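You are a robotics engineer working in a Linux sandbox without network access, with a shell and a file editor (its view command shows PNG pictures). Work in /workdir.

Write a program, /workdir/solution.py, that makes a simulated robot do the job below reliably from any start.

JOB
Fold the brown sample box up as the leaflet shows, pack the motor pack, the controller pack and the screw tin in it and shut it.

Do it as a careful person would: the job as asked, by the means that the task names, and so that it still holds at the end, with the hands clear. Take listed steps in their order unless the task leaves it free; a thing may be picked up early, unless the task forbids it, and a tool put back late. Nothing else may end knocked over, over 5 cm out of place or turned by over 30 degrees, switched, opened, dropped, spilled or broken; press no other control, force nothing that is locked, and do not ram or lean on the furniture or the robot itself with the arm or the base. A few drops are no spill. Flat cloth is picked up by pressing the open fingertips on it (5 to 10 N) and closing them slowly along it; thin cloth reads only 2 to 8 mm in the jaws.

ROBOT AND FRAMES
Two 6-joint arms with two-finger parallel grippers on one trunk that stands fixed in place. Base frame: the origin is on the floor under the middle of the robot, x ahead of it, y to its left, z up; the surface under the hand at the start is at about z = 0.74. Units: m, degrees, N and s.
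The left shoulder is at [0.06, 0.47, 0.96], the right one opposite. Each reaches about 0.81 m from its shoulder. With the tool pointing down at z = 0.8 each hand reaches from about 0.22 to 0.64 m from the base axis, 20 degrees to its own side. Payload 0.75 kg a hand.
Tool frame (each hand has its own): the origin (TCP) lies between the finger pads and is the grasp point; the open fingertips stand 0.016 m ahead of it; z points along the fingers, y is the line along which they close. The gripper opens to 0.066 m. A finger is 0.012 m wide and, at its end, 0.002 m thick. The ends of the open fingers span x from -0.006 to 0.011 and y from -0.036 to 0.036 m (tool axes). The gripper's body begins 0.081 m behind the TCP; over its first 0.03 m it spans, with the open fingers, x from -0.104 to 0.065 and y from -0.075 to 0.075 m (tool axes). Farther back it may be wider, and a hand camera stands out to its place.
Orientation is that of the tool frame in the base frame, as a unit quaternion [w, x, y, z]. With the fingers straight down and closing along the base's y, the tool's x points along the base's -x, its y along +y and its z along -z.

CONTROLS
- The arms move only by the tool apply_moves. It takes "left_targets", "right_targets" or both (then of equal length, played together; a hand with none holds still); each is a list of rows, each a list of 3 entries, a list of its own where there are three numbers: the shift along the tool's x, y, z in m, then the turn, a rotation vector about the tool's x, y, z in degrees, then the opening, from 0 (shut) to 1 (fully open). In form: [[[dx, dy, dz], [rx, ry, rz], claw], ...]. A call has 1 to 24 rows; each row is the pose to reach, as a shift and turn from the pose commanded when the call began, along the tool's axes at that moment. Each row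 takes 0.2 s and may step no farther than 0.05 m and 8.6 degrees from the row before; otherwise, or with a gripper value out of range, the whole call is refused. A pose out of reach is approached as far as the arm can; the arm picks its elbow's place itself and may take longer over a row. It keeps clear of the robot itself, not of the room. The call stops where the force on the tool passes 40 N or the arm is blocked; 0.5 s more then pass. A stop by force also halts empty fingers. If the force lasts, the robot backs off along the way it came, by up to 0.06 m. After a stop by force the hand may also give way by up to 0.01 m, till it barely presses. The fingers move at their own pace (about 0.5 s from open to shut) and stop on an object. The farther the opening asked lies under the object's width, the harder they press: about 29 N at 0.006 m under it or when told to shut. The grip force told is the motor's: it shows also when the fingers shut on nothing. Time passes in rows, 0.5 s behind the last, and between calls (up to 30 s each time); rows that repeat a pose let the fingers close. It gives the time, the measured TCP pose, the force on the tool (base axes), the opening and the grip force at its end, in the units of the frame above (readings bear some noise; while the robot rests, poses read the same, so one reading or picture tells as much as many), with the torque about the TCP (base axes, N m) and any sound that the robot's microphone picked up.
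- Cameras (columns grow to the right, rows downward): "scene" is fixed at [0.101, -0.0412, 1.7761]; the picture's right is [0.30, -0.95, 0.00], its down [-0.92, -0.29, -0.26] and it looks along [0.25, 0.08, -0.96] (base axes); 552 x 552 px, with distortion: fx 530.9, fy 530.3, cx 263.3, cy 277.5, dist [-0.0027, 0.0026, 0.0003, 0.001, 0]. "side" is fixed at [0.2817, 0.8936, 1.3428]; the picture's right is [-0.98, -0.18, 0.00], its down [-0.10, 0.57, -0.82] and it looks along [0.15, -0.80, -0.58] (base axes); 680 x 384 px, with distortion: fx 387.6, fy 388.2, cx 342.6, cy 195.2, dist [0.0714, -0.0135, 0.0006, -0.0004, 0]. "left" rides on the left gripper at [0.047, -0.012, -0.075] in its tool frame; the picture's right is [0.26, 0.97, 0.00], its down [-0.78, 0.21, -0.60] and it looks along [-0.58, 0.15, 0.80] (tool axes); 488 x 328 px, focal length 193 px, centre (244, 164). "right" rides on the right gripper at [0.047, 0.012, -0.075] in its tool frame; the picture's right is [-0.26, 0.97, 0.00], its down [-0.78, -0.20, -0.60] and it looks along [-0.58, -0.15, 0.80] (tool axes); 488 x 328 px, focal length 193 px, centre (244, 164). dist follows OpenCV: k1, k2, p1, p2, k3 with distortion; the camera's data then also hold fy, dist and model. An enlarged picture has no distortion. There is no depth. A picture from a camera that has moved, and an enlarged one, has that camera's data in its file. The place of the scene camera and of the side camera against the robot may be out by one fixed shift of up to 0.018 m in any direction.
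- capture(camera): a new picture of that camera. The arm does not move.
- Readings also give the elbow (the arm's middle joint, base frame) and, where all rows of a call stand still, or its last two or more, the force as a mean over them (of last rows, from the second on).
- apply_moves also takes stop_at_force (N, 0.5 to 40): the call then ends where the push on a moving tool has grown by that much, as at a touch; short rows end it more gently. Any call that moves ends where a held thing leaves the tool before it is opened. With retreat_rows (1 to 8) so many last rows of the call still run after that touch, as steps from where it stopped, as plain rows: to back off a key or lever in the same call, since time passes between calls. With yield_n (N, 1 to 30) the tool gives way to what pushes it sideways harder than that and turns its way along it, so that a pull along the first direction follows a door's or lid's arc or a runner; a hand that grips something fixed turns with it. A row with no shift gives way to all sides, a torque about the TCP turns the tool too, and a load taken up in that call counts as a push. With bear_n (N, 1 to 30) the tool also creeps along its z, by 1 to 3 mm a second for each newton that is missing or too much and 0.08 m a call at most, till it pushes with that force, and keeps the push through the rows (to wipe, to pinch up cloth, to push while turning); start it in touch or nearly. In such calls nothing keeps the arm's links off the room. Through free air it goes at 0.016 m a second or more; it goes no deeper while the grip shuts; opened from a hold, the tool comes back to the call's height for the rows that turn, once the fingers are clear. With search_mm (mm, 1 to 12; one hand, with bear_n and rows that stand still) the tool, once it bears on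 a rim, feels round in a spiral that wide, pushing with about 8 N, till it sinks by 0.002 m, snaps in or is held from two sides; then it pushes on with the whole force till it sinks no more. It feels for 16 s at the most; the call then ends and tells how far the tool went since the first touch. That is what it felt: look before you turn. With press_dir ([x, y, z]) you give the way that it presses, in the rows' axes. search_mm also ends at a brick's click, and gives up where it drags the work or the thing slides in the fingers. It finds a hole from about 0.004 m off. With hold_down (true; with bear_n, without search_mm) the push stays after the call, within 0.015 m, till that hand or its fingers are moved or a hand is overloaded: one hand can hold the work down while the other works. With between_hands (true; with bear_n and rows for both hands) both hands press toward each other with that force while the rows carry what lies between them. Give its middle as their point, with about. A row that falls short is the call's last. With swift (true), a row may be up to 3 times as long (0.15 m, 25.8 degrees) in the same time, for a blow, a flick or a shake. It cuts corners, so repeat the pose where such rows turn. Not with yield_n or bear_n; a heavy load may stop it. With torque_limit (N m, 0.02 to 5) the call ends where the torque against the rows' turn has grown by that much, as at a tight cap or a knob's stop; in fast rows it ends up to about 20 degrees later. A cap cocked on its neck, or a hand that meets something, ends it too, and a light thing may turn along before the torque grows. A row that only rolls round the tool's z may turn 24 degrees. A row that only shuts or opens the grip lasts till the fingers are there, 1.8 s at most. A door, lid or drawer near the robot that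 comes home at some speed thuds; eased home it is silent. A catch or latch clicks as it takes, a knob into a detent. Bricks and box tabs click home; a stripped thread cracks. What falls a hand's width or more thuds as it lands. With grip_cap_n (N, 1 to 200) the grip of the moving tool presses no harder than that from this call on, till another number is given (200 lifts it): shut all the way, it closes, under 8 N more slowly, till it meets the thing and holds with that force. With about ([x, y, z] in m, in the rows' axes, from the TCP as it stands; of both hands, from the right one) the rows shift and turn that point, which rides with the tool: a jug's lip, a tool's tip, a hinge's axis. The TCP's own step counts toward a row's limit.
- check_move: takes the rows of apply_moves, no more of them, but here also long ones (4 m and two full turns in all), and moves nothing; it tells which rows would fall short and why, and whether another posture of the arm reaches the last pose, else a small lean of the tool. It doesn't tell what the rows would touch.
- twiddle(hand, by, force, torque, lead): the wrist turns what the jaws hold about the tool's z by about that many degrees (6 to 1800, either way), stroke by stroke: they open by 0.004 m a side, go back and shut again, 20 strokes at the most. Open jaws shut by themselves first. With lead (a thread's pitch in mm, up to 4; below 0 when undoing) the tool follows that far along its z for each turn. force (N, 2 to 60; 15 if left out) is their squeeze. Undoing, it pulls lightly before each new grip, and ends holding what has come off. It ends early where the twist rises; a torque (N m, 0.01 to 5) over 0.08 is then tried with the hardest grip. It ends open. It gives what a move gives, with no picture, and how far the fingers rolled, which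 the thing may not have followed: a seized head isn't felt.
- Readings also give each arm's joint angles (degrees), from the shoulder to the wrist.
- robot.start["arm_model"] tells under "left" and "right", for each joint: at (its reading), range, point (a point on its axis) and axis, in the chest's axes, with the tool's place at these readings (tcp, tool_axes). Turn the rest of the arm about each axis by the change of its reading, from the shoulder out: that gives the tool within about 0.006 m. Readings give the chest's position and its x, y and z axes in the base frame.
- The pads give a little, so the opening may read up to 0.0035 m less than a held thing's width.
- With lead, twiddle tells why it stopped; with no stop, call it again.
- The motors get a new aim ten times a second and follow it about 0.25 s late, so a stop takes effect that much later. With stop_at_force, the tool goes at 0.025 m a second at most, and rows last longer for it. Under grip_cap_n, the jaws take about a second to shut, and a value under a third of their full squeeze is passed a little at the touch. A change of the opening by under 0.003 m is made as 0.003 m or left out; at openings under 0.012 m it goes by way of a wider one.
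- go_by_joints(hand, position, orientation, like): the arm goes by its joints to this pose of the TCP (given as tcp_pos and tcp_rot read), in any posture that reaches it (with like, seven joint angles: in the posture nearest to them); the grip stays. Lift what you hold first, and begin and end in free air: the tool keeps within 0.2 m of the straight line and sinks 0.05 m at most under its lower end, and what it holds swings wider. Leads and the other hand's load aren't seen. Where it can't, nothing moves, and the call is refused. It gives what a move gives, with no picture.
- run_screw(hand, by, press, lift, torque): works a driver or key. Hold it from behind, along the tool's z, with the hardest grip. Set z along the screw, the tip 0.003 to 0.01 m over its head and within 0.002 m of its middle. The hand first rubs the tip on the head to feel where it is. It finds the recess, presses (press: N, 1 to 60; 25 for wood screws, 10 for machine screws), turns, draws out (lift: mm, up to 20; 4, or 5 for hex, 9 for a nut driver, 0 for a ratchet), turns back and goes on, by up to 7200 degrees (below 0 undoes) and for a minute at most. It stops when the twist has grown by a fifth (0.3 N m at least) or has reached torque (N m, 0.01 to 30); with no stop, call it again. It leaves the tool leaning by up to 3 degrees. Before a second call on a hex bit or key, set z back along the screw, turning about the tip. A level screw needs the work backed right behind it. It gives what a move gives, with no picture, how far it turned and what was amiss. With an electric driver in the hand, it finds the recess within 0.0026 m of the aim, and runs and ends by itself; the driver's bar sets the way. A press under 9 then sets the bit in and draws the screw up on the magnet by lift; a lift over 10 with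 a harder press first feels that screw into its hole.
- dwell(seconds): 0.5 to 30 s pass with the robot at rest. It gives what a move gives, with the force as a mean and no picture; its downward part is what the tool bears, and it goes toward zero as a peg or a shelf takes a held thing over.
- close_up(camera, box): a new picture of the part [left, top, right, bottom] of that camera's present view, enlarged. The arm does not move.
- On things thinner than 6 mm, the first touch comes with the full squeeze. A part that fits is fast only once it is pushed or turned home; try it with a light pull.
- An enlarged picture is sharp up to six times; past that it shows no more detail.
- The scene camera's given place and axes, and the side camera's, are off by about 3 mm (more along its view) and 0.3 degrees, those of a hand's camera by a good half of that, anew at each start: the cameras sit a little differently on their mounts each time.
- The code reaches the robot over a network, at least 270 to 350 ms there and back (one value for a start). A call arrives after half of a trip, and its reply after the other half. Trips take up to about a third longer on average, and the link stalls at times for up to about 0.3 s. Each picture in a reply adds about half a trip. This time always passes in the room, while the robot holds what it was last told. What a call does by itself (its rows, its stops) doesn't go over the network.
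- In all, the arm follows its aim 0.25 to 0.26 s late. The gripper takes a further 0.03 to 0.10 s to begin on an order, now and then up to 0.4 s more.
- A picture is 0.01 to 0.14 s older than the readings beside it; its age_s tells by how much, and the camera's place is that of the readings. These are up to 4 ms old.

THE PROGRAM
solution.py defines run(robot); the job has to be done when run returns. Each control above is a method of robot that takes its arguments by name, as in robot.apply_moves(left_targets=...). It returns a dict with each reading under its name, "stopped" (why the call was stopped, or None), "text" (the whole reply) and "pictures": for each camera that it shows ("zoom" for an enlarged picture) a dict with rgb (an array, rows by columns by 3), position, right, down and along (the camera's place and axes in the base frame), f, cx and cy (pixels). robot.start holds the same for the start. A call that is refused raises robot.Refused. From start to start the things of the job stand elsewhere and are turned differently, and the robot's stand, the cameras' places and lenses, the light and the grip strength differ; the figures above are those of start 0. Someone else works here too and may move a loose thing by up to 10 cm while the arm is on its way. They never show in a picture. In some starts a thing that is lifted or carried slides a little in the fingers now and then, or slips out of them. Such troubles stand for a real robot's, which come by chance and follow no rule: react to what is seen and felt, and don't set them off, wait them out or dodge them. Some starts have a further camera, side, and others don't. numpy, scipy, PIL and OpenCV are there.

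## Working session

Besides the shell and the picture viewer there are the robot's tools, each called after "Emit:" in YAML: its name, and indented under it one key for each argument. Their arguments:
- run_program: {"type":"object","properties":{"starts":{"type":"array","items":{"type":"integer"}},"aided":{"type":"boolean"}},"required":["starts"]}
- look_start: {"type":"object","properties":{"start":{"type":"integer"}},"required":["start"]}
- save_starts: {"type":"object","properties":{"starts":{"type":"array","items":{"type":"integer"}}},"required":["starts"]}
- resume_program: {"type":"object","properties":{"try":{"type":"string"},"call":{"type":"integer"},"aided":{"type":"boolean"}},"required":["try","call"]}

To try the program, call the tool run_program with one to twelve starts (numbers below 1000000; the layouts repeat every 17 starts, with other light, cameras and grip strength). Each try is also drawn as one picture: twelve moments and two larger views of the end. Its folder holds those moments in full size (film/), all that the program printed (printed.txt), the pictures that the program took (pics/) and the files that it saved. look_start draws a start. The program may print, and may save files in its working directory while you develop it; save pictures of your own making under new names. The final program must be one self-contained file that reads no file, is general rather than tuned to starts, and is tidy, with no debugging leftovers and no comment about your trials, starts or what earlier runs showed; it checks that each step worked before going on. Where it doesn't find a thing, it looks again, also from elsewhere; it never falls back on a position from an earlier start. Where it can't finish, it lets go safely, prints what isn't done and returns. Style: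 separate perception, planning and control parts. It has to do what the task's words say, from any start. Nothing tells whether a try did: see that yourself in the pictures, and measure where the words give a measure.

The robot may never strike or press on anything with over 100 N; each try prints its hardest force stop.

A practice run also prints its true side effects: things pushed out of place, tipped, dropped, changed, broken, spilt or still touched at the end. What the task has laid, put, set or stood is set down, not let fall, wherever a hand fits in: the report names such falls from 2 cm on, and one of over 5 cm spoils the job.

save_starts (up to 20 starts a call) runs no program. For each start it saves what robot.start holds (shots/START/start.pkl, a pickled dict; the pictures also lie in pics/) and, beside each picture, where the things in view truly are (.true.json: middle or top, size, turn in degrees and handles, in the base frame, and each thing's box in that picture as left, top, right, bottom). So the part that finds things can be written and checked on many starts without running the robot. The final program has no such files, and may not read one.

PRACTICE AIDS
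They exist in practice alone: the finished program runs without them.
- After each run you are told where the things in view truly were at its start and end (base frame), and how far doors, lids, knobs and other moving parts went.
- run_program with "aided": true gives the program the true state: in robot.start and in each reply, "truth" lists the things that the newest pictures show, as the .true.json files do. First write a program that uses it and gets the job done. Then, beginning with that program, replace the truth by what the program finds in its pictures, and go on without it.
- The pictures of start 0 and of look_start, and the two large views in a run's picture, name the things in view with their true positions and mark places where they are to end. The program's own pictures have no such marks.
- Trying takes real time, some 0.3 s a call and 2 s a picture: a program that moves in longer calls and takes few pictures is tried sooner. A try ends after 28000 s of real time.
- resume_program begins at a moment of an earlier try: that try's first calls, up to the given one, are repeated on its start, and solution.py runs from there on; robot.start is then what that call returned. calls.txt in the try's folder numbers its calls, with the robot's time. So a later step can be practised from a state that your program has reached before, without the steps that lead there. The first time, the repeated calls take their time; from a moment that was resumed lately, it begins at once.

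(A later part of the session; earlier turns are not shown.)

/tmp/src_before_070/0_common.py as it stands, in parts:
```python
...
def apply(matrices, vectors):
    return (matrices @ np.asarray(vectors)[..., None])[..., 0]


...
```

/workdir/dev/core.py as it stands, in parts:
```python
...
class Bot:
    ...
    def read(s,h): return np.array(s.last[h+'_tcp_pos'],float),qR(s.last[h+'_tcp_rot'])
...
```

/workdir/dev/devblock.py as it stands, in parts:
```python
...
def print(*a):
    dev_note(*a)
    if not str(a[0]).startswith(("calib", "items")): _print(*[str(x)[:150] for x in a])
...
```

Emit:
resume_program:
  try: "071_start30412"
  call: 258
  aided: true

```text
start 30412: the program ran to its end; ended at 577 s after 3 calls; force stops 0; side effects: none; picture: runs/073_start30412/film.png
truly, at the start (base frame, m): brown sample box middle [0.294, 0.227, 0.741], turned 1.0 degrees; motor pack middle [0.399, -0.054, 0.751], turned -66.0 degrees; brown sample box inside top [0.294, 0.229, 0.743], turned 1.0 degrees; controller pack middle [0.314, -0.182, 0.75], turned 31.0 degrees; screw tin middle [0.489, -0.088, 0.75], turned 66.0 degrees; brown sample box right side middle [0.41, 0.229, 0.741], turned to 0.0 degrees (shut 90.0, open 0.0); brown sample box back wall middle [0.292, 0.328, 0.741], turned to -0.0 degrees (shut 90.0, open 0.0); brown sample box inner wall middle [0.296, 0.07, 0.741], turned to -0.0 degrees (shut 90.0, open 0.0); brown sample box right back ear middle [0.408, 0.33, 0.741], turned to 0.0 degrees (shut 90.0, open 0.0); brown sample box front wall middle [0.296, 0.126, 0.741], turned to -0.0 degrees (shut 90.0, open 0.0); brown sample box wall top middle [0.296, 0.098, 0.741], turned to -0.0 degrees (shut 90.0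, open 0.0); brown sample box right front ear middle [0.412, 0.126, 0.741], turned to -0.0 degrees (shut 90.0, open 0.0); brown sample box left side middle [0.178, 0.225, 0.741], turned to 0.0 degrees (shut 90.0, open 0.0); brown sample box left back ear middle [0.177, 0.326, 0.741], turned to 0.0 degrees (shut 90.0, open 0.0); brown sample box lid middle [0.291, 0.424, 0.741], turned to 0.0 degrees (shut 90.0, open 0.0); brown sample box left front ear middle [0.18, 0.123, 0.741], turned to -0.0 degrees (shut 90.0, open 0.0)
truly, at the end (base frame, m): brown sample box middle [0.361, -0.036, 0.741], turned 0.0 degrees; motor pack middle [0.279, -0.27, 0.751], turned -66.0 degrees; brown sample box inside top [0.361, -0.034, 0.743], turned 0.0 degrees; controller pack middle [0.57, -0.265, 0.75], turned 32.0 degrees; screw tin middle [0.556, -0.166, 0.75], turned 66.0 degrees; brown sample box wall top middle [0.361, -0.11, 0.791], turned to 82.4 degrees (shut 90.0, open 0.0); brown sample box left front ear middle [0.298, -0.11, 0.767], turned to 89.9 degrees (shut 90.0, open 0.0); brown sample box inner wall middle [0.361, -0.106, 0.767], turned to 96.7 degrees (shut 90.0, open 0.0); brown sample box front wall middle [0.361, -0.113, 0.766], turned to 89.5 degrees (shut 90.0, open 0.0); brown sample box right side middle [0.453, -0.036, 0.766], turned to 88.9 degrees (shut 90.0, open 0.0); brown sample box left side middle [0.269, -0.036, 0.766], turned to 88.7 degrees (shut 90.0, open 0.0); brown sample box right back ear middle [0.426, 0.044, 0.766], turned to 75.9 degrees (shut 90.0, open 0.0); brown sample box left back ear middle [0.295, 0.044, 0.767], turned to 74.3 degrees (shut 90.0, open 0.0); brown sample box back wall middle [0.361, 0.065, 0.741], turned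 to -0.0 degrees (shut 90.0, open 0.0); brown sample box lid middle [0.361, 0.161, 0.741], turned to 0.0 degrees (shut 90.0, open 0.0); brown sample box left lid wing middle [0.255, 0.164, 0.742], turned to 1.0 degrees (shut 90.0, open 0.0)
truly, parts that move: brown sample box right side turns from 90 (shut) to 0 (open) degrees: 0 at the start, 0 to 88.9 on the way, 88.9 at the end; brown sample box back wall turns from 90 (shut) to 0 (open) degrees: -0 at the start, -0 to 1.2 on the way, -0 at the end; brown sample box inner wall turns from 90 (shut) to 0 (open) degrees: -0 at the start, -0 to 100.7 on the way, 96.7 at the end; brown sample box right back ear turns from 90 (shut) to 0 (open) degrees: 0 at the start, 0 to 75.9 on the way, 75.9 at the end; brown sample box front wall turns from 90 (shut) to 0 (open) degrees: -0 at the start, -0 to 90.1 on the way, 89.5 at the end; brown sample box wall top turns from 90 (shut) to 0 (open) degrees: -0 at the start, -0 to 82.4 on the way, 82.4 at the end; brown sample box right front ear turns from 90 (shut) to 0 (open) degrees: -0 at the start, -0 to -0 on the way, -0 at the end; brown sample box left side turns from 90 (shut) to 0 (open) degrees: 0 at the start, 0 to 90.3 on the way, 88.7 at the end
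0.065, 0.741], 'moves': 'turns', 'axis': [1.0, 0.0, 0.0], 'pivot': [0.361, 0.04, 0.742], 'now': -0.0, 'shut_open': [90.0, 0.0]}
-
{'name': 'brown sample box wall top', 'centre': [0.361, -0.11, 0.791], 'moves': 'turns', 'axis': [-1.0, 0.0, 0.0], 'pivot': [0.361, -0.113, 0.79], 'now': 82.4, 'shut_open': [90.0, 0.0]}
{'name': 'brown sample box inner wall', 'centre': [0.361, -0.106, 0.767], 'handles': [[0.361, -0.105, 0.751]], 'moves': 'turns', 'axis': [-1.0, 0.0, 0.0], 'pivot': [0.361, -0.106, 0.791], 'now': 96.7, 'shut_open': [90.0, 0.0]}
{'name': 'brown sample box front wall', 'centre': [0.361, -0.113, 0.766], 'moves': 'turns', 'axis': [-1.0, 0.0, 0.0], 'pivot': [0.361, -0.113, 0.741], 'now': 89.5, 'shut_open': [90.0, 0.0]}
{'name': 'brown sample box back wall', 'centre': [0.361, 0.065, 0.741], 'moves': 'turns', 'axis': [1.0, 0.0, 0.0], 'pivot': [0.361, 0.04, 0.742], 'now': -0.0, 'shut_open': [90.0, 0.0]}
-
{'name': 'brown sample box wall top', 'centre': [0.361, -0.11, 0.791], 'moves': 'turns', 'axis': [-1.0, 0.0, 0.0], 'pivot': [0.361, -0.113, 0.79], 'now': 82.4, 'shut_open': [90.0, 0.0]}
{'name': 'brown sample box inner wall', 'centre': [0.361, -0.106, 0.767], 'handles': [[0.361, -0.105, 0.751]], 'moves': 'turns', 'axis': [-1.0, 0.0, 0.0], 'pivot': [0.361, -0.106, 0.791], 'now': 96.7, 'shut_open': [90.0, 0.0]}
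{'name': 'brown sample box front wall', 'centre': [0.361, -0.113, 0.766], 'moves': 'turns', 'axis': [-1.0, 0.0, 0.0], 'pivot': [0.361, -0.113, 0.741], 'now': 89.5, 'shut_open': [90.0, 0.0]}
{'name': 'brown sample box back wall', 'centre': [0.361, 0.065, 0.741], 'moves': 'turns', 'axis': [1.0, 0.0, 0.0], 'pivot': [0.361, 0.04, 0.742], 'now': -0.0, 'shut_open': [90.0, 0.0]}
-
{'name': 'brown sample box wall top', 'centre': [0.361, -0.11, 0.791], 'moves': 'turns', 'axis': [-1.0, 0.0, 0.0], 'pivot': [0.361, -0.113, 0.79], 'now': 82.4, 'shut_open': [90.0, 0.0]}
{'name': 'brown sample box inner wall', 'centre': [0.361, -0.106, 0.767], 'handles': [[0.361, -0.105, 0.751]], 'moves': 'turns', 'axis': [-1.0, 0.0, 0.0], 'pivot': [0.361, -0.106, 0.791], 'now': 96.7, 'shut_open': [90.0, 0.0]}
{'name': 'brown sample box front wall', 'centre': [0.361, -0.113, 0.766], 'moves': 'turns', 'axis': [-1.0, 0.0, 0.0], 'pivot': [0.361, -0.113, 0.741], 'now': 89.5, 'shut_open': [90.0, 0.0]}
{'name': 'brown sample box back wall', 'centre': [0.361, 0.065, 0.741], 'moves': 'turns', 'axis': [1.0, 0.0, 0.0], 'pivot': [0.361, 0.04, 0.742], 'now': -0.0, 'shut_open': [90.0, 0.0]}
-
```

```bash
cd /workdir; cp /tmp/solution_final_071.py solution.py
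```

```text
(no output)
```

```bash
cd /workdir; grep -n "push" src/1_arm.py src/5_control.py | head -12; cat > solution.py <<'E'
import numpy as np
from scipy.spatial.transform import Rotation as R
def run(robot):
    r = robot.start
    def own(hand, v):
        w, x, y, z = r[hand + "_tcp_rot"]
        return [float(c) for c in R.from_quat([x, y, z, w]).inv().apply(v)]
    def tell(tag):
        t = robot.capture(camera="right").get("truth") or []
        print(tag, {x["name"][17:]: x["now"] for x in t if x["name"].endswith(("wall top", "inner wall"))}, np.round(r["left_tcp_pos"], 4).tolist(), r["left_wrist_force"], r["stopped"])
    tell("start")
    r = robot.apply_moves(right_targets=[[[0, 0, 0], [0, 0, 0], 0.39]] * 4); tell("open")
    r = robot.apply_moves(right_targets=[[own("right", [0, 0, 0.02 * k]), [0, 0, 0], 0.39] for k in range(1, 5)]); tell("up")
    for k in range(4):
        r = robot.apply_moves(left_targets=[[own("left", [0, 0, -0.002]), [0, 0, 0], 0]] * 3); tell("press%d" % k)
        if r["stopped"]: break
    r = robot.apply_moves(left_targets=[[own("left", [0, 0, 0.012 * k]), [0, 0, 0], 0] for k in range(1, 7)]); tell("off")
E
```

```text
src/5_control.py:23:        self.claw, self.push, self.at = FULL, np.zeros(3), TIP
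src/5_control.py:28:        return Way(*self.linkage.pose(self.misalignment.true_joints(self.joints)), self.claw, self.push, self.at)
src/5_control.py:30:    def lead(self, joints, sense, push, at):
src/5_control.py:31:        """How far the command has to be ahead of the joints: for friction, weight and the push."""
src/5_control.py:36:                - self.DROOP_PER_LOAD * load + apply(levers, push) / self.STIFFNESS)
src/5_control.py:44:                        np.linalg.norm(goal.push - last.push) / 4, 1)
src/5_control.py:48:                                last.push + share * (goal.push - last.push), goal.at))
src/5_control.py:50:        positions, turns, _, pushes, ats = (np.array(column) for column in zip(*fine))
src/5_control.py:60:        commands = self.linkage.pose(joints + self.lead(joints, senses, pushes, ats))
src/5_control.py:80:        self.claw, self.push, self.at = row.way[2:]
src/5_control.py:83:        """After a stop the robot holds the arm where it is, without any push."""
src/5_control.py:84:        self.joints, self.sense, self.push = joints, np.zeros(6), np.zeros(3)
```

Emit:
resume_program:
  try: "071_start30412"
  call: 256
  aided: true

```text
start 30412: the program ran to its end; ended at 586 s after 15 calls; force stops 0; side effects: none; picture: runs/074_start30412/film.png
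truly, at the start (base frame, m): brown sample box middle [0.294, 0.227, 0.741], turned 1.0 degrees; motor pack middle [0.399, -0.054, 0.751], turned -66.0 degrees; brown sample box inside top [0.294, 0.229, 0.743], turned 1.0 degrees; controller pack middle [0.314, -0.182, 0.75], turned 31.0 degrees; screw tin middle [0.489, -0.088, 0.75], turned 66.0 degrees; brown sample box right side middle [0.41, 0.229, 0.741], turned to 0.0 degrees (shut 90.0, open 0.0); brown sample box back wall middle [0.292, 0.328, 0.741], turned to -0.0 degrees (shut 90.0, open 0.0); brown sample box inner wall middle [0.296, 0.07, 0.741], turned to -0.0 degrees (shut 90.0, open 0.0); brown sample box right back ear middle [0.408, 0.33, 0.741], turned to 0.0 degrees (shut 90.0, open 0.0); brown sample box front wall middle [0.296, 0.126, 0.741], turned to -0.0 degrees (shut 90.0, open 0.0); brown sample box wall top middle [0.296, 0.098, 0.741], turned to -0.0 degrees (shut 90.0, open 0.0); brown sample box right front ear middle [0.412, 0.126, 0.741], turned to -0.0 degrees (shut 90.0, open 0.0); brown sample box left side middle [0.178, 0.225, 0.741], turned to 0.0 degrees (shut 90.0, open 0.0); brown sample box left back ear middle [0.177, 0.326, 0.741], turned to 0.0 degrees (shut 90.0, open 0.0); brown sample box lid middle [0.291, 0.424, 0.741], turned to 0.0 degrees (shut 90.0, open 0.0); brown sample box left front ear middle [0.18, 0.123, 0.741], turned to -0.0 degrees (shut 90.0, open 0.0)
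truly, at the end (base frame, m): brown sample box middle [0.354, -0.031, 0.741], turned -1.0 degrees; motor pack middle [0.279, -0.27, 0.751], turned -66.0 degrees; brown sample box inside top [0.354, -0.03, 0.743], turned -1.0 degrees; controller pack middle [0.57, -0.265, 0.75], turned 32.0 degrees; screw tin middle [0.556, -0.166, 0.75], turned 66.0 degrees; brown sample box left side middle [0.262, -0.03, 0.766], turned to 88.7 degrees (shut 90.0, open 0.0); brown sample box wall top middle [0.353, -0.105, 0.791], turned to 82.3 degrees (shut 90.0, open 0.0); brown sample box inner wall middle [0.353, -0.101, 0.767], turned to 96.8 degrees (shut 90.0, open 0.0); brown sample box front wall middle [0.353, -0.108, 0.766], turned to 89.5 degrees (shut 90.0, open 0.0); brown sample box right side middle [0.446, -0.033, 0.766], turned to 88.9 degrees (shut 90.0, open 0.0); brown sample box left back ear middle [0.289, 0.05, 0.767], turned to 74.3 degrees (shut 90.0, open 0.0); brown sample box back wall middle [0.355, 0.07, 0.741], turned to -0.0 degrees (shut 90.0, open 0.0); brown sample box right back ear middle [0.42, 0.048, 0.766], turned to 75.9 degrees (shut 90.0, open 0.0); brown sample box left lid wing middle [0.251, 0.171, 0.742], turned to 1.2 degrees (shut 90.0, open 0.0); brown sample box lid middle [0.357, 0.166, 0.741], turned to -0.0 degrees (shut 90.0, open 0.0); brown sample box right lid wing middle [0.463, 0.167, 0.742], turned to 0.1 degrees (shut 90.0, open 0.0)
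truly, parts that move: brown sample box right side turns from 90 (shut) to 0 (open) degrees: 0 at the start, 0 to 88.9 on the way, 88.9 at the end; brown sample box back wall turns from 90 (shut) to 0 (open) degrees: -0 at the start, -0 to 1.3 on the way, -0 at the end; brown sample box inner wall turns from 90 (shut) to 0 (open) degrees: -0 at the start, -0 to 100.7 on the way, 96.8 at the end; brown sample box right back ear turns from 90 (shut) to 0 (open) degrees: 0 at the start, 0 to 75.9 on the way, 75.9 at the end; brown sample box front wall turns from 90 (shut) to 0 (open) degrees: -0 at the start, -0 to 90.1 on the way, 89.5 at the end; brown sample box wall top turns from 90 (shut) to 0 (open) degrees: -0 at the start, -0 to 82.3 on the way, 82.3 at the end; brown sample box right front ear turns from 90 (shut) to 0 (open) degrees: -0 at the start, -0 to -0 on the way, -0 at the end; brown sample box left side turns from 90 (shut) to 0 (open) degrees: 0 at the start, 0 to 90.3 on the way, 88.7 at the end
start {'inner wall': 100.6, 'wall top': 79.8} [0.302, -0.0989, 0.8053] [1.0, -1.4, 24.6] None
open {'inner wall': 96.8, 'wall top': 82.3} [0.302, -0.0833, 0.7757] [3.2, -3.6, 8.9] None
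up {'inner wall': 96.8, 'wall top': 82.3} [0.3009, -0.0817, 0.7729] [0.9, -1.6, 11.2] None
press0 {'inner wall': 96.8, 'wall top': 82.3} [0.3006, -0.0817, 0.7729] [1.0, 0.4, 13.2] None
press1 {'inner wall': 96.8, 'wall top': 82.3} [0.3006, -0.0818, 0.7729] [0.6, 1.5, 14.2] None
press2 {'inner wall': 96.8, 'wall top': 82.3} [0.3008, -0.082, 0.773] [-0.7, 3.5, 16.0] None
press3 {'inner wall': 96.8, 'wall top': 82.3} [0.3013, -0.0823, 0.7731] [-0.7, 6.0, 19.6] None
off {'wall top': 82.3, 'inner wall': 96.8} [0.2922, -0.0709, 0.8021] [-0.1, 1.2, -2.1] None
```

```bash
cd /workdir; cp solution.py /tmp/probe.py; cp /tmp/solution_final_071.py solution.py; cat runs/074_start30412/printed.txt
```

```text
start {'inner wall': 100.6, 'wall top': 79.8} [0.302, -0.0989, 0.8053] [1.0, -1.4, 24.6] None
open {'inner wall': 96.8, 'wall top': 82.3} [0.302, -0.0833, 0.7757] [3.2, -3.6, 8.9] None
up {'inner wall': 96.8, 'wall top': 82.3} [0.3009, -0.0817, 0.7729] [0.9, -1.6, 11.2] None
press0 {'inner wall': 96.8, 'wall top': 82.3} [0.3006, -0.0817, 0.7729] [1.0, 0.4, 13.2] None
press1 {'inner wall': 96.8, 'wall top': 82.3} [0.3006, -0.0818, 0.7729] [0.6, 1.5, 14.2] None
press2 {'inner wall': 96.8, 'wall top': 82.3} [0.3008, -0.082, 0.773] [-0.7, 3.5, 16.0] None
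press3 {'inner wall': 96.8, 'wall top': 82.3} [0.3013, -0.0823, 0.7731] [-0.7, 6.0, 19.6] None
off {'wall top': 82.3, 'inner wall': 96.8} [0.2922, -0.0709, 0.8021] [-0.1, 1.2, -2.1] None
```

```bash
cd /workdir; cat > solution.py <<'E'
import numpy as np
from scipy.spatial.transform import Rotation as R
def run(robot):
    r = robot.start
    def own(hand, v):
        w, x, y, z = r[hand + "_tcp_rot"]
        return [float(c) for c in R.from_quat([x, y, z, w]).inv().apply(v)]
    def tell(tag):
        t = robot.capture(camera="right").get("truth") or []
        print(tag, {x["name"][17:]: (x["now"], x["centre"]) for x in t if x["name"].endswith(("wall top",))}, np.round(r["left_tcp_pos"], 4).tolist(), r["left_wrist_force"], r["stopped"])
    def left(v, n):
        return robot.apply_moves(left_targets=[[own("left", np.array(v) * min(k, n) / n), [0, 0, 0], 0] for k in range(1, n + 3)])
    tell("start")
    r = left([0, 0, 0.05], 6); tell("left up")
    r = robot.apply_moves(right_targets=[[[0, 0, 0], [0, 0, 0], 0.39]] * 4); tell("open")
    r = robot.apply_moves(right_targets=[[own("right", [0, 0, 0.02 * k]), [0, 0, 0], 0.39] for k in range(1, 5)]); tell("up")
    r = left([0.0, -0.012, 0], 3); tell("aside")
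    for k in range(9):
        r = left([0, 0, -0.02 if k == 0 else -0.004], 4); tell("press%d" % k)
        if r["stopped"]: break
    r = left([0, 0, 0.07], 6); tell("off")
E
```

```text
(no output)
```

Emit:
resume_program:
  try: "071_start30412"
  call: 256
  aided: true

```text
start 30412: the program ran to its end; ended at 608 s after 29 calls; force stops 0; side effects: none; picture: runs/075_start30412/film.png
truly, at the start (base frame, m): brown sample box middle [0.294, 0.227, 0.741], turned 1.0 degrees; motor pack middle [0.399, -0.054, 0.751], turned -66.0 degrees; brown sample box inside top [0.294, 0.229, 0.743], turned 1.0 degrees; controller pack middle [0.314, -0.182, 0.75], turned 31.0 degrees; screw tin middle [0.489, -0.088, 0.75], turned 66.0 degrees; brown sample box right side middle [0.41, 0.229, 0.741], turned to 0.0 degrees (shut 90.0, open 0.0); brown sample box back wall middle [0.292, 0.328, 0.741], turned to -0.0 degrees (shut 90.0, open 0.0); brown sample box inner wall middle [0.296, 0.07, 0.741], turned to -0.0 degrees (shut 90.0, open 0.0); brown sample box right back ear middle [0.408, 0.33, 0.741], turned to 0.0 degrees (shut 90.0, open 0.0); brown sample box front wall middle [0.296, 0.126, 0.741], turned to -0.0 degrees (shut 90.0, open 0.0); brown sample box wall top middle [0.296, 0.098, 0.741], turned to -0.0 degrees (shut 90.0, open 0.0); brown sample box right front ear middle [0.412, 0.126, 0.741], turned to -0.0 degrees (shut 90.0, open 0.0); brown sample box left side middle [0.178, 0.225, 0.741], turned to 0.0 degrees (shut 90.0, open 0.0); brown sample box left back ear middle [0.177, 0.326, 0.741], turned to 0.0 degrees (shut 90.0, open 0.0); brown sample box lid middle [0.291, 0.424, 0.741], turned to 0.0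 degrees (shut 90.0, open 0.0); brown sample box left front ear middle [0.18, 0.123, 0.741], turned to -0.0 degrees (shut 90.0, open 0.0)
truly, at the end (base frame, m): brown sample box middle [0.359, -0.034, 0.741], turned 0.0 degrees; motor pack middle [0.279, -0.27, 0.751], turned -66.0 degrees; brown sample box inside top [0.359, -0.032, 0.743], turned 0.0 degrees; controller pack middle [0.57, -0.265, 0.75], turned 32.0 degrees; screw tin middle [0.556, -0.166, 0.75], turned 66.0 degrees; brown sample box wall top middle [0.359, -0.107, 0.791], turned to 79.4 degrees (shut 90.0, open 0.0); brown sample box left side middle [0.267, -0.034, 0.766], turned to 88.7 degrees (shut 90.0, open 0.0); brown sample box inner wall middle [0.359, -0.103, 0.768], turned to 99.6 degrees (shut 90.0, open 0.0); brown sample box front wall middle [0.359, -0.11, 0.766], turned to 89.5 degrees (shut 90.0, open 0.0); brown sample box right side middle [0.451, -0.033, 0.766], turned to 88.8 degrees (shut 90.0, open 0.0); brown sample box left back ear middle [0.293, 0.047, 0.767], turned to 74.3 degrees (shut 90.0, open 0.0); brown sample box right back ear middle [0.424, 0.046, 0.767], turned to 75.9 degrees (shut 90.0, open 0.0); brown sample box back wall middle [0.359, 0.068, 0.741], turned to -0.0 degrees (shut 90.0, open 0.0); brown sample box left lid wing middle [0.253, 0.166, 0.742], turned to 0.9 degrees (shut 90.0, open 0.0); brown sample box lid middle [0.359, 0.164, 0.741], turned to -0.0 degrees (shut 90.0, open 0.0); brown sample box right lid wing middle [0.464, 0.167, 0.742], turned to 0.1 degrees (shut 90.0, open 0.0)
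truly, parts that move: brown sample box right side turns from 90 (shut) to 0 (open) degrees: 0 at the start, 0 to 88.8 on the way, 88.8 at the end; brown sample box back wall turns from 90 (shut) to 0 (open) degrees: -0 at the start, -0 to 1.8 on the way, -0 at the end; brown sample box inner wall turns from 90 (shut) to 0 (open) degrees: -0 at the start, -0 to 100.7 on the way, 99.6 at the end; brown sample box right back ear turns from 90 (shut) to 0 (open) degrees: 0 at the start, 0 to 75.9 on the way, 75.9 at the end; brown sample box front wall turns from 90 (shut) to 0 (open) degrees: -0 at the start, -0 to 90.1 on the way, 89.5 at the end; brown sample box wall top turns from 90 (shut) to 0 (open) degrees: -0 at the start, -0 to 80 on the way, 79.4 at the end; brown sample box right front ear turns from 90 (shut) to 0 (open) degrees: -0 at the start, -0 to -0 on the way, -0 at the end; brown sample box left side turns from 90 (shut) to 0 (open) degrees: 0 at the start, 0 to 90.3 on the way, 88.7 at the end
start {'wall top': (79.8, [0.367, -0.107, 0.793])} [0.302, -0.0989, 0.8053] [1.0, -1.4, 24.6] None
left up {'wall top': (80.0, [0.365, -0.105, 0.793])} [0.2955, -0.0723, 0.7881] [0.4, -1.0, -2.9] None
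open {'wall top': (79.4, [0.366, -0.106, 0.791])} [0.2953, -0.0731, 0.7889] [0.6, -0.9, -3.1] None
up {'wall top': (79.4, [0.366, -0.106, 0.791])} [0.295, -0.0736, 0.79] [1.3, -0.1, -1.6] None
aside {'wall top': (79.4, [0.366, -0.106, 0.791])} [0.2967, -0.0875, 0.8046] [-2.4, 5.9, 0.1] None
press0 {'wall top': (79.4, [0.366, -0.106, 0.791])} [0.2966, -0.0878, 0.785] [-1.2, 5.1, 2.0] None
press1 {'wall top': (79.4, [0.366, -0.106, 0.791])} [0.2964, -0.0885, 0.7814] [-0.8, 4.7, 0.5] None
press2 {'wall top': (79.4, [0.365, -0.106, 0.791])} [0.2973, -0.09, 0.7803] [-0.2, 3.3, 4.0] None
press3 {'wall top': (79.4, [0.364, -0.107, 0.792])} [0.2978, -0.0913, 0.7788] [-0.8, 4.1, 4.2] None
press4 {'wall top': (79.4, [0.361, -0.107, 0.797])} [0.298, -0.0909, 0.7749] [-1.5, 4.3, 4.8] None
press5 {'wall top': (79.4, [0.358, -0.107, 0.801])} [0.298, -0.0913, 0.7715] [0.3, 3.1, 5.2] None
press6 {'wall top': (79.4, [0.359, -0.108, 0.799])} [0.2991, -0.0926, 0.772] [-1.3, 7.5, 10.8] None
press7 {'wall top': (79.4, [0.36, -0.109, 0.797])} [0.3001, -0.0943, 0.772] [-0.6, 8.4, 12.8] None
press8 {'wall top': (79.4, [0.364, -0.11, 0.791])} [0.3038, -0.0949, 0.7724] [-0.3, 7.9, 15.4] None
off {'wall top': (79.4, [0.359, -0.107, 0.791])} [0.2967, -0.0876, 0.8074] [0.7, -2.4, -1.8] None
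```

```bash
cd /workdir; cp solution.py /tmp/probe.py; cp /tmp/solution_final_071.py solution.py; cat runs/075_start30412/printed.txt
```

```text
start {'wall top': (79.8, [0.367, -0.107, 0.793])} [0.302, -0.0989, 0.8053] [1.0, -1.4, 24.6] None
left up {'wall top': (80.0, [0.365, -0.105, 0.793])} [0.2955, -0.0723, 0.7881] [0.4, -1.0, -2.9] None
open {'wall top': (79.4, [0.366, -0.106, 0.791])} [0.2953, -0.0731, 0.7889] [0.6, -0.9, -3.1] None
up {'wall top': (79.4, [0.366, -0.106, 0.791])} [0.295, -0.0736, 0.79] [1.3, -0.1, -1.6] None
aside {'wall top': (79.4, [0.366, -0.106, 0.791])} [0.2967, -0.0875, 0.8046] [-2.4, 5.9, 0.1] None
press0 {'wall top': (79.4, [0.366, -0.106, 0.791])} [0.2966, -0.0878, 0.785] [-1.2, 5.1, 2.0] None
press1 {'wall top': (79.4, [0.366, -0.106, 0.791])} [0.2964, -0.0885, 0.7814] [-0.8, 4.7, 0.5] None
press2 {'wall top': (79.4, [0.365, -0.106, 0.791])} [0.2973, -0.09, 0.7803] [-0.2, 3.3, 4.0] None
press3 {'wall top': (79.4, [0.364, -0.107, 0.792])} [0.2978, -0.0913, 0.7788] [-0.8, 4.1, 4.2] None
press4 {'wall top': (79.4, [0.361, -0.107, 0.797])} [0.298, -0.0909, 0.7749] [-1.5, 4.3, 4.8] None
press5 {'wall top': (79.4, [0.358, -0.107, 0.801])} [0.298, -0.0913, 0.7715] [0.3, 3.1, 5.2] None
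press6 {'wall top': (79.4, [0.359, -0.108, 0.799])} [0.2991, -0.0926, 0.772] [-1.3, 7.5, 10.8] None
press7 {'wall top': (79.4, [0.36, -0.109, 0.797])} [0.3001, -0.0943, 0.772] [-0.6, 8.4, 12.8] None
press8 {'wall top': (79.4, [0.364, -0.11, 0.791])} [0.3038, -0.0949, 0.7724] [-0.3, 7.9, 15.4] None
off {'wall top': (79.4, [0.359, -0.107, 0.791])} [0.2967, -0.0876, 0.8074] [0.7, -2.4, -1.8] None
```

```bash
cd /workdir; python3 - <<'E'
s=open('/tmp/probe.py').read()
s=s.replace('r = left([0, 0, 0.05], 6); tell("left up")','r = left([0.007, -0.027, 0.085], 8); tell("left up")')
s=s.replace('r = left([0.0, -0.012, 0], 3); tell("aside")','r = left([0.301 - r["left_tcp_pos"][0], -0.1 - r["left_tcp_pos"][1], 0], 3); tell("aside")')
s=s.replace('r = left([0, 0, -0.02 if k == 0 else -0.004], 4)','r = left([0, 0, 0.8 - r["left_tcp_pos"][2] - 0.004] if k == 0 else [-0.0007, 0.002, -0.007], 4)')
s=s.replace('r = left([0, 0, 0.07], 6)','r = left([0.005, -0.016, 0.09], 6)')
open('solution.py','w').write(s)
E
```

```text
(no output)
```

Emit:
resume_program:
  try: "071_start30412"
  call: 256
  aided: true

```text
start 30412: the program ran to its end; ended at 609 s after 29 calls; force stops 0; side effects: none; picture: runs/076_start30412/film.png
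truly, at the start (base frame, m): brown sample box middle [0.294, 0.227, 0.741], turned 1.0 degrees; motor pack middle [0.399, -0.054, 0.751], turned -66.0 degrees; brown sample box inside top [0.294, 0.229, 0.743], turned 1.0 degrees; controller pack middle [0.314, -0.182, 0.75], turned 31.0 degrees; screw tin middle [0.489, -0.088, 0.75], turned 66.0 degrees; brown sample box right side middle [0.41, 0.229, 0.741], turned to 0.0 degrees (shut 90.0, open 0.0); brown sample box back wall middle [0.292, 0.328, 0.741], turned to -0.0 degrees (shut 90.0, open 0.0); brown sample box inner wall middle [0.296, 0.07, 0.741], turned to -0.0 degrees (shut 90.0, open 0.0); brown sample box right back ear middle [0.408, 0.33, 0.741], turned to 0.0 degrees (shut 90.0, open 0.0); brown sample box front wall middle [0.296, 0.126, 0.741], turned to -0.0 degrees (shut 90.0, open 0.0); brown sample box wall top middle [0.296, 0.098, 0.741], turned to -0.0 degrees (shut 90.0, open 0.0); brown sample box right front ear middle [0.412, 0.126, 0.741], turned to -0.0 degrees (shut 90.0, open 0.0); brown sample box left side middle [0.178, 0.225, 0.741], turned to 0.0 degrees (shut 90.0, open 0.0); brown sample box left back ear middle [0.177, 0.326, 0.741], turned to 0.0 degrees (shut 90.0, open 0.0); brown sample box lid middle [0.291, 0.424, 0.741], turned to 0.0 degrees (shut 90.0, open 0.0); brown sample box left front ear middle [0.18, 0.123, 0.741], turned to -0.0 degrees (shut 90.0, open 0.0)
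truly, at the end (base frame, m): brown sample box middle [0.364, -0.031, 0.742], turned 0.0 degrees; motor pack middle [0.279, -0.27, 0.751], turned -66.0 degrees; brown sample box inside top [0.364, -0.03, 0.743], turned 0.0 degrees; controller pack middle [0.57, -0.265, 0.75], turned 32.0 degrees; screw tin middle [0.556, -0.166, 0.75], turned 66.0 degrees; brown sample box wall top middle [0.365, -0.105, 0.791], turned to 79.5 degrees (shut 90.0, open 0.0); brown sample box inner wall middle [0.365, -0.101, 0.768], turned to 99.5 degrees (shut 90.0, open 0.0); brown sample box front wall middle [0.365, -0.108, 0.766], turned to 89.5 degrees (shut 90.0, open 0.0); brown sample box left side middle [0.272, -0.032, 0.766], turned to 88.8 degrees (shut 90.0, open 0.0); brown sample box right side middle [0.456, -0.031, 0.766], turned to 88.8 degrees (shut 90.0, open 0.0); brown sample box left back ear middle [0.298, 0.049, 0.767], turned to 74.3 degrees (shut 90.0, open 0.0); brown sample box right back ear middle [0.429, 0.049, 0.767], turned to 75.9 degrees (shut 90.0, open 0.0); brown sample box back wall middle [0.364, 0.07, 0.742], turned to -0.0 degrees (shut 90.0, open 0.0); brown sample box left lid wing middle [0.257, 0.168, 0.742], turned to 0.5 degrees (shut 90.0, open 0.0); brown sample box lid middle [0.363, 0.166, 0.741], turned to 0.0 degrees (shut 90.0, open 0.0); brown sample box right lid wing middle [0.469, 0.17, 0.742], turned to 0.1 degrees (shut 90.0, open 0.0)
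truly, parts that move: brown sample box right side turns from 90 (shut) to 0 (open) degrees: 0 at the start, 0 to 88.8 on the way, 88.8 at the end; brown sample box back wall turns from 90 (shut) to 0 (open) degrees: -0 at the start, -1 to 0.2 on the way, -0 at the end; brown sample box inner wall turns from 90 (shut) to 0 (open) degrees: -0 at the start, -0 to 100.7 on the way, 99.5 at the end; brown sample box right back ear turns from 90 (shut) to 0 (open) degrees: 0 at the start, 0 to 75.9 on the way, 75.9 at the end; brown sample box front wall turns from 90 (shut) to 0 (open) degrees: -0 at the start, -0 to 90.1 on the way, 89.5 at the end; brown sample box wall top turns from 90 (shut) to 0 (open) degrees: -0 at the start, -0 to 79.9 on the way, 79.5 at the end; brown sample box right front ear turns from 90 (shut) to 0 (open) degrees: -0 at the start, -0 to -0 on the way, -0 at the end; brown sample box left side turns from 90 (shut) to 0 (open) degrees: 0 at the start, 0 to 90.3 on the way, 88.8 at the end
start {'wall top': (79.8, [0.367, -0.107, 0.793])} [0.302, -0.0989, 0.8053] [1.0, -1.4, 24.6] None
left up {'wall top': (79.9, [0.366, -0.107, 0.793])} [0.3048, -0.1049, 0.8282] [-1.1, 3.9, -0.9] None
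open {'wall top': (79.4, [0.367, -0.107, 0.791])} [0.3043, -0.1054, 0.8287] [-1.3, 3.6, -0.2] None
up {'wall top': (79.4, [0.367, -0.107, 0.791])} [0.3041, -0.1058, 0.8291] [-0.6, 3.1, -0.5] None
aside {'wall top': (79.4, [0.367, -0.107, 0.791])} [0.3023, -0.1016, 0.8227] [1.9, -6.8, -1.3] None
press0 {'wall top': (79.4, [0.367, -0.107, 0.791])} [0.303, -0.1053, 0.8144] [1.1, -0.8, 2.5] None
press1 {'wall top': (79.4, [0.367, -0.107, 0.791])} [0.3025, -0.1039, 0.8086] [0.2, -0.4, 1.4] None
press2 {'wall top': (79.4, [0.367, -0.109, 0.791])} [0.3026, -0.1065, 0.8079] [0.3, -3.3, 8.1] None
press3 {'wall top': (79.4, [0.367, -0.111, 0.791])} [0.3024, -0.1079, 0.8078] [0.7, -3.1, 10.9] None
press4 {'wall top': (79.4, [0.367, -0.111, 0.791])} [0.3022, -0.1085, 0.8077] [1.1, -2.3, 14.7] None
press5 {'wall top': (79.5, [0.367, -0.112, 0.791])} [0.3021, -0.1096, 0.8075] [1.8, -3.0, 15.0] None
press6 {'wall top': (79.5, [0.367, -0.114, 0.791])} [0.3018, -0.1115, 0.8073] [1.1, -2.7, 19.2] None
press7 {'wall top': (79.5, [0.367, -0.116, 0.791])} [0.3017, -0.1125, 0.8064] [1.1, -6.2, 21.3] None
press8 {'wall top': (79.5, [0.367, -0.118, 0.791])} [0.3014, -0.1142, 0.8061] [2.2, -7.1, 23.1] None
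off {'wall top': (79.5, [0.365, -0.105, 0.791])} [0.302, -0.1072, 0.8301] [-0.4, 4.2, -1.5] None
```

```bash
cd /workdir; cp solution.py /tmp/probe2.py; cp /tmp/solution_final_071.py solution.py
```

```text
(no output)
```

```bash
cd /workdir; sha256sum solution.py runs/070_start100/solution.py runs/071_start987654/solution.py; python3 -c "import ast;ast.parse(open('solution.py').read());print('parses')"; grep -n "open(\|imwrite\|\.save(\|pickle\|truth\|DEV" solution.py; grep -n "^import\|^from\|print(" solution.py
```

```text
45dc46c41231d84ee3016f27c17f944b03aedd6daa46102a5d2e19debdc3cc8a  solution.py
45dc46c41231d84ee3016f27c17f944b03aedd6daa46102a5d2e19debdc3cc8a  runs/070_start100/solution.py
45dc46c41231d84ee3016f27c17f944b03aedd6daa46102a5d2e19debdc3cc8a  runs/071_start987654/solution.py
parses
7:import re
8:from collections import namedtuple
9:from copy import copy
10:from itertools import product
12:import cv2
13:import numpy as np
14:from scipy.spatial import cKDTree
15:from scipy.spatial.transform import Rotation
1515:def footprint(place, angles):
1646:        areas, walls = [footprint(place, self.shapes[index])], None
2188:                print(f"{stage.name}, attempt {attempt}: {trouble}")
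2333:                print(f"the {hand} hand is not clear: {trouble}")
2427:            taken = np.vstack([footprint(self.box, self.angles)]
2511:        return self.make_easier([name], cKDTree(footprint(self.box, self.angles)[:, :2]))
2749:        print(f"Stopped: {trouble}. Not done: {', '.join(stage.name for stage in job.stages[job.done:])}.")
2751:        print("The box is folded, packed and shut.")
```

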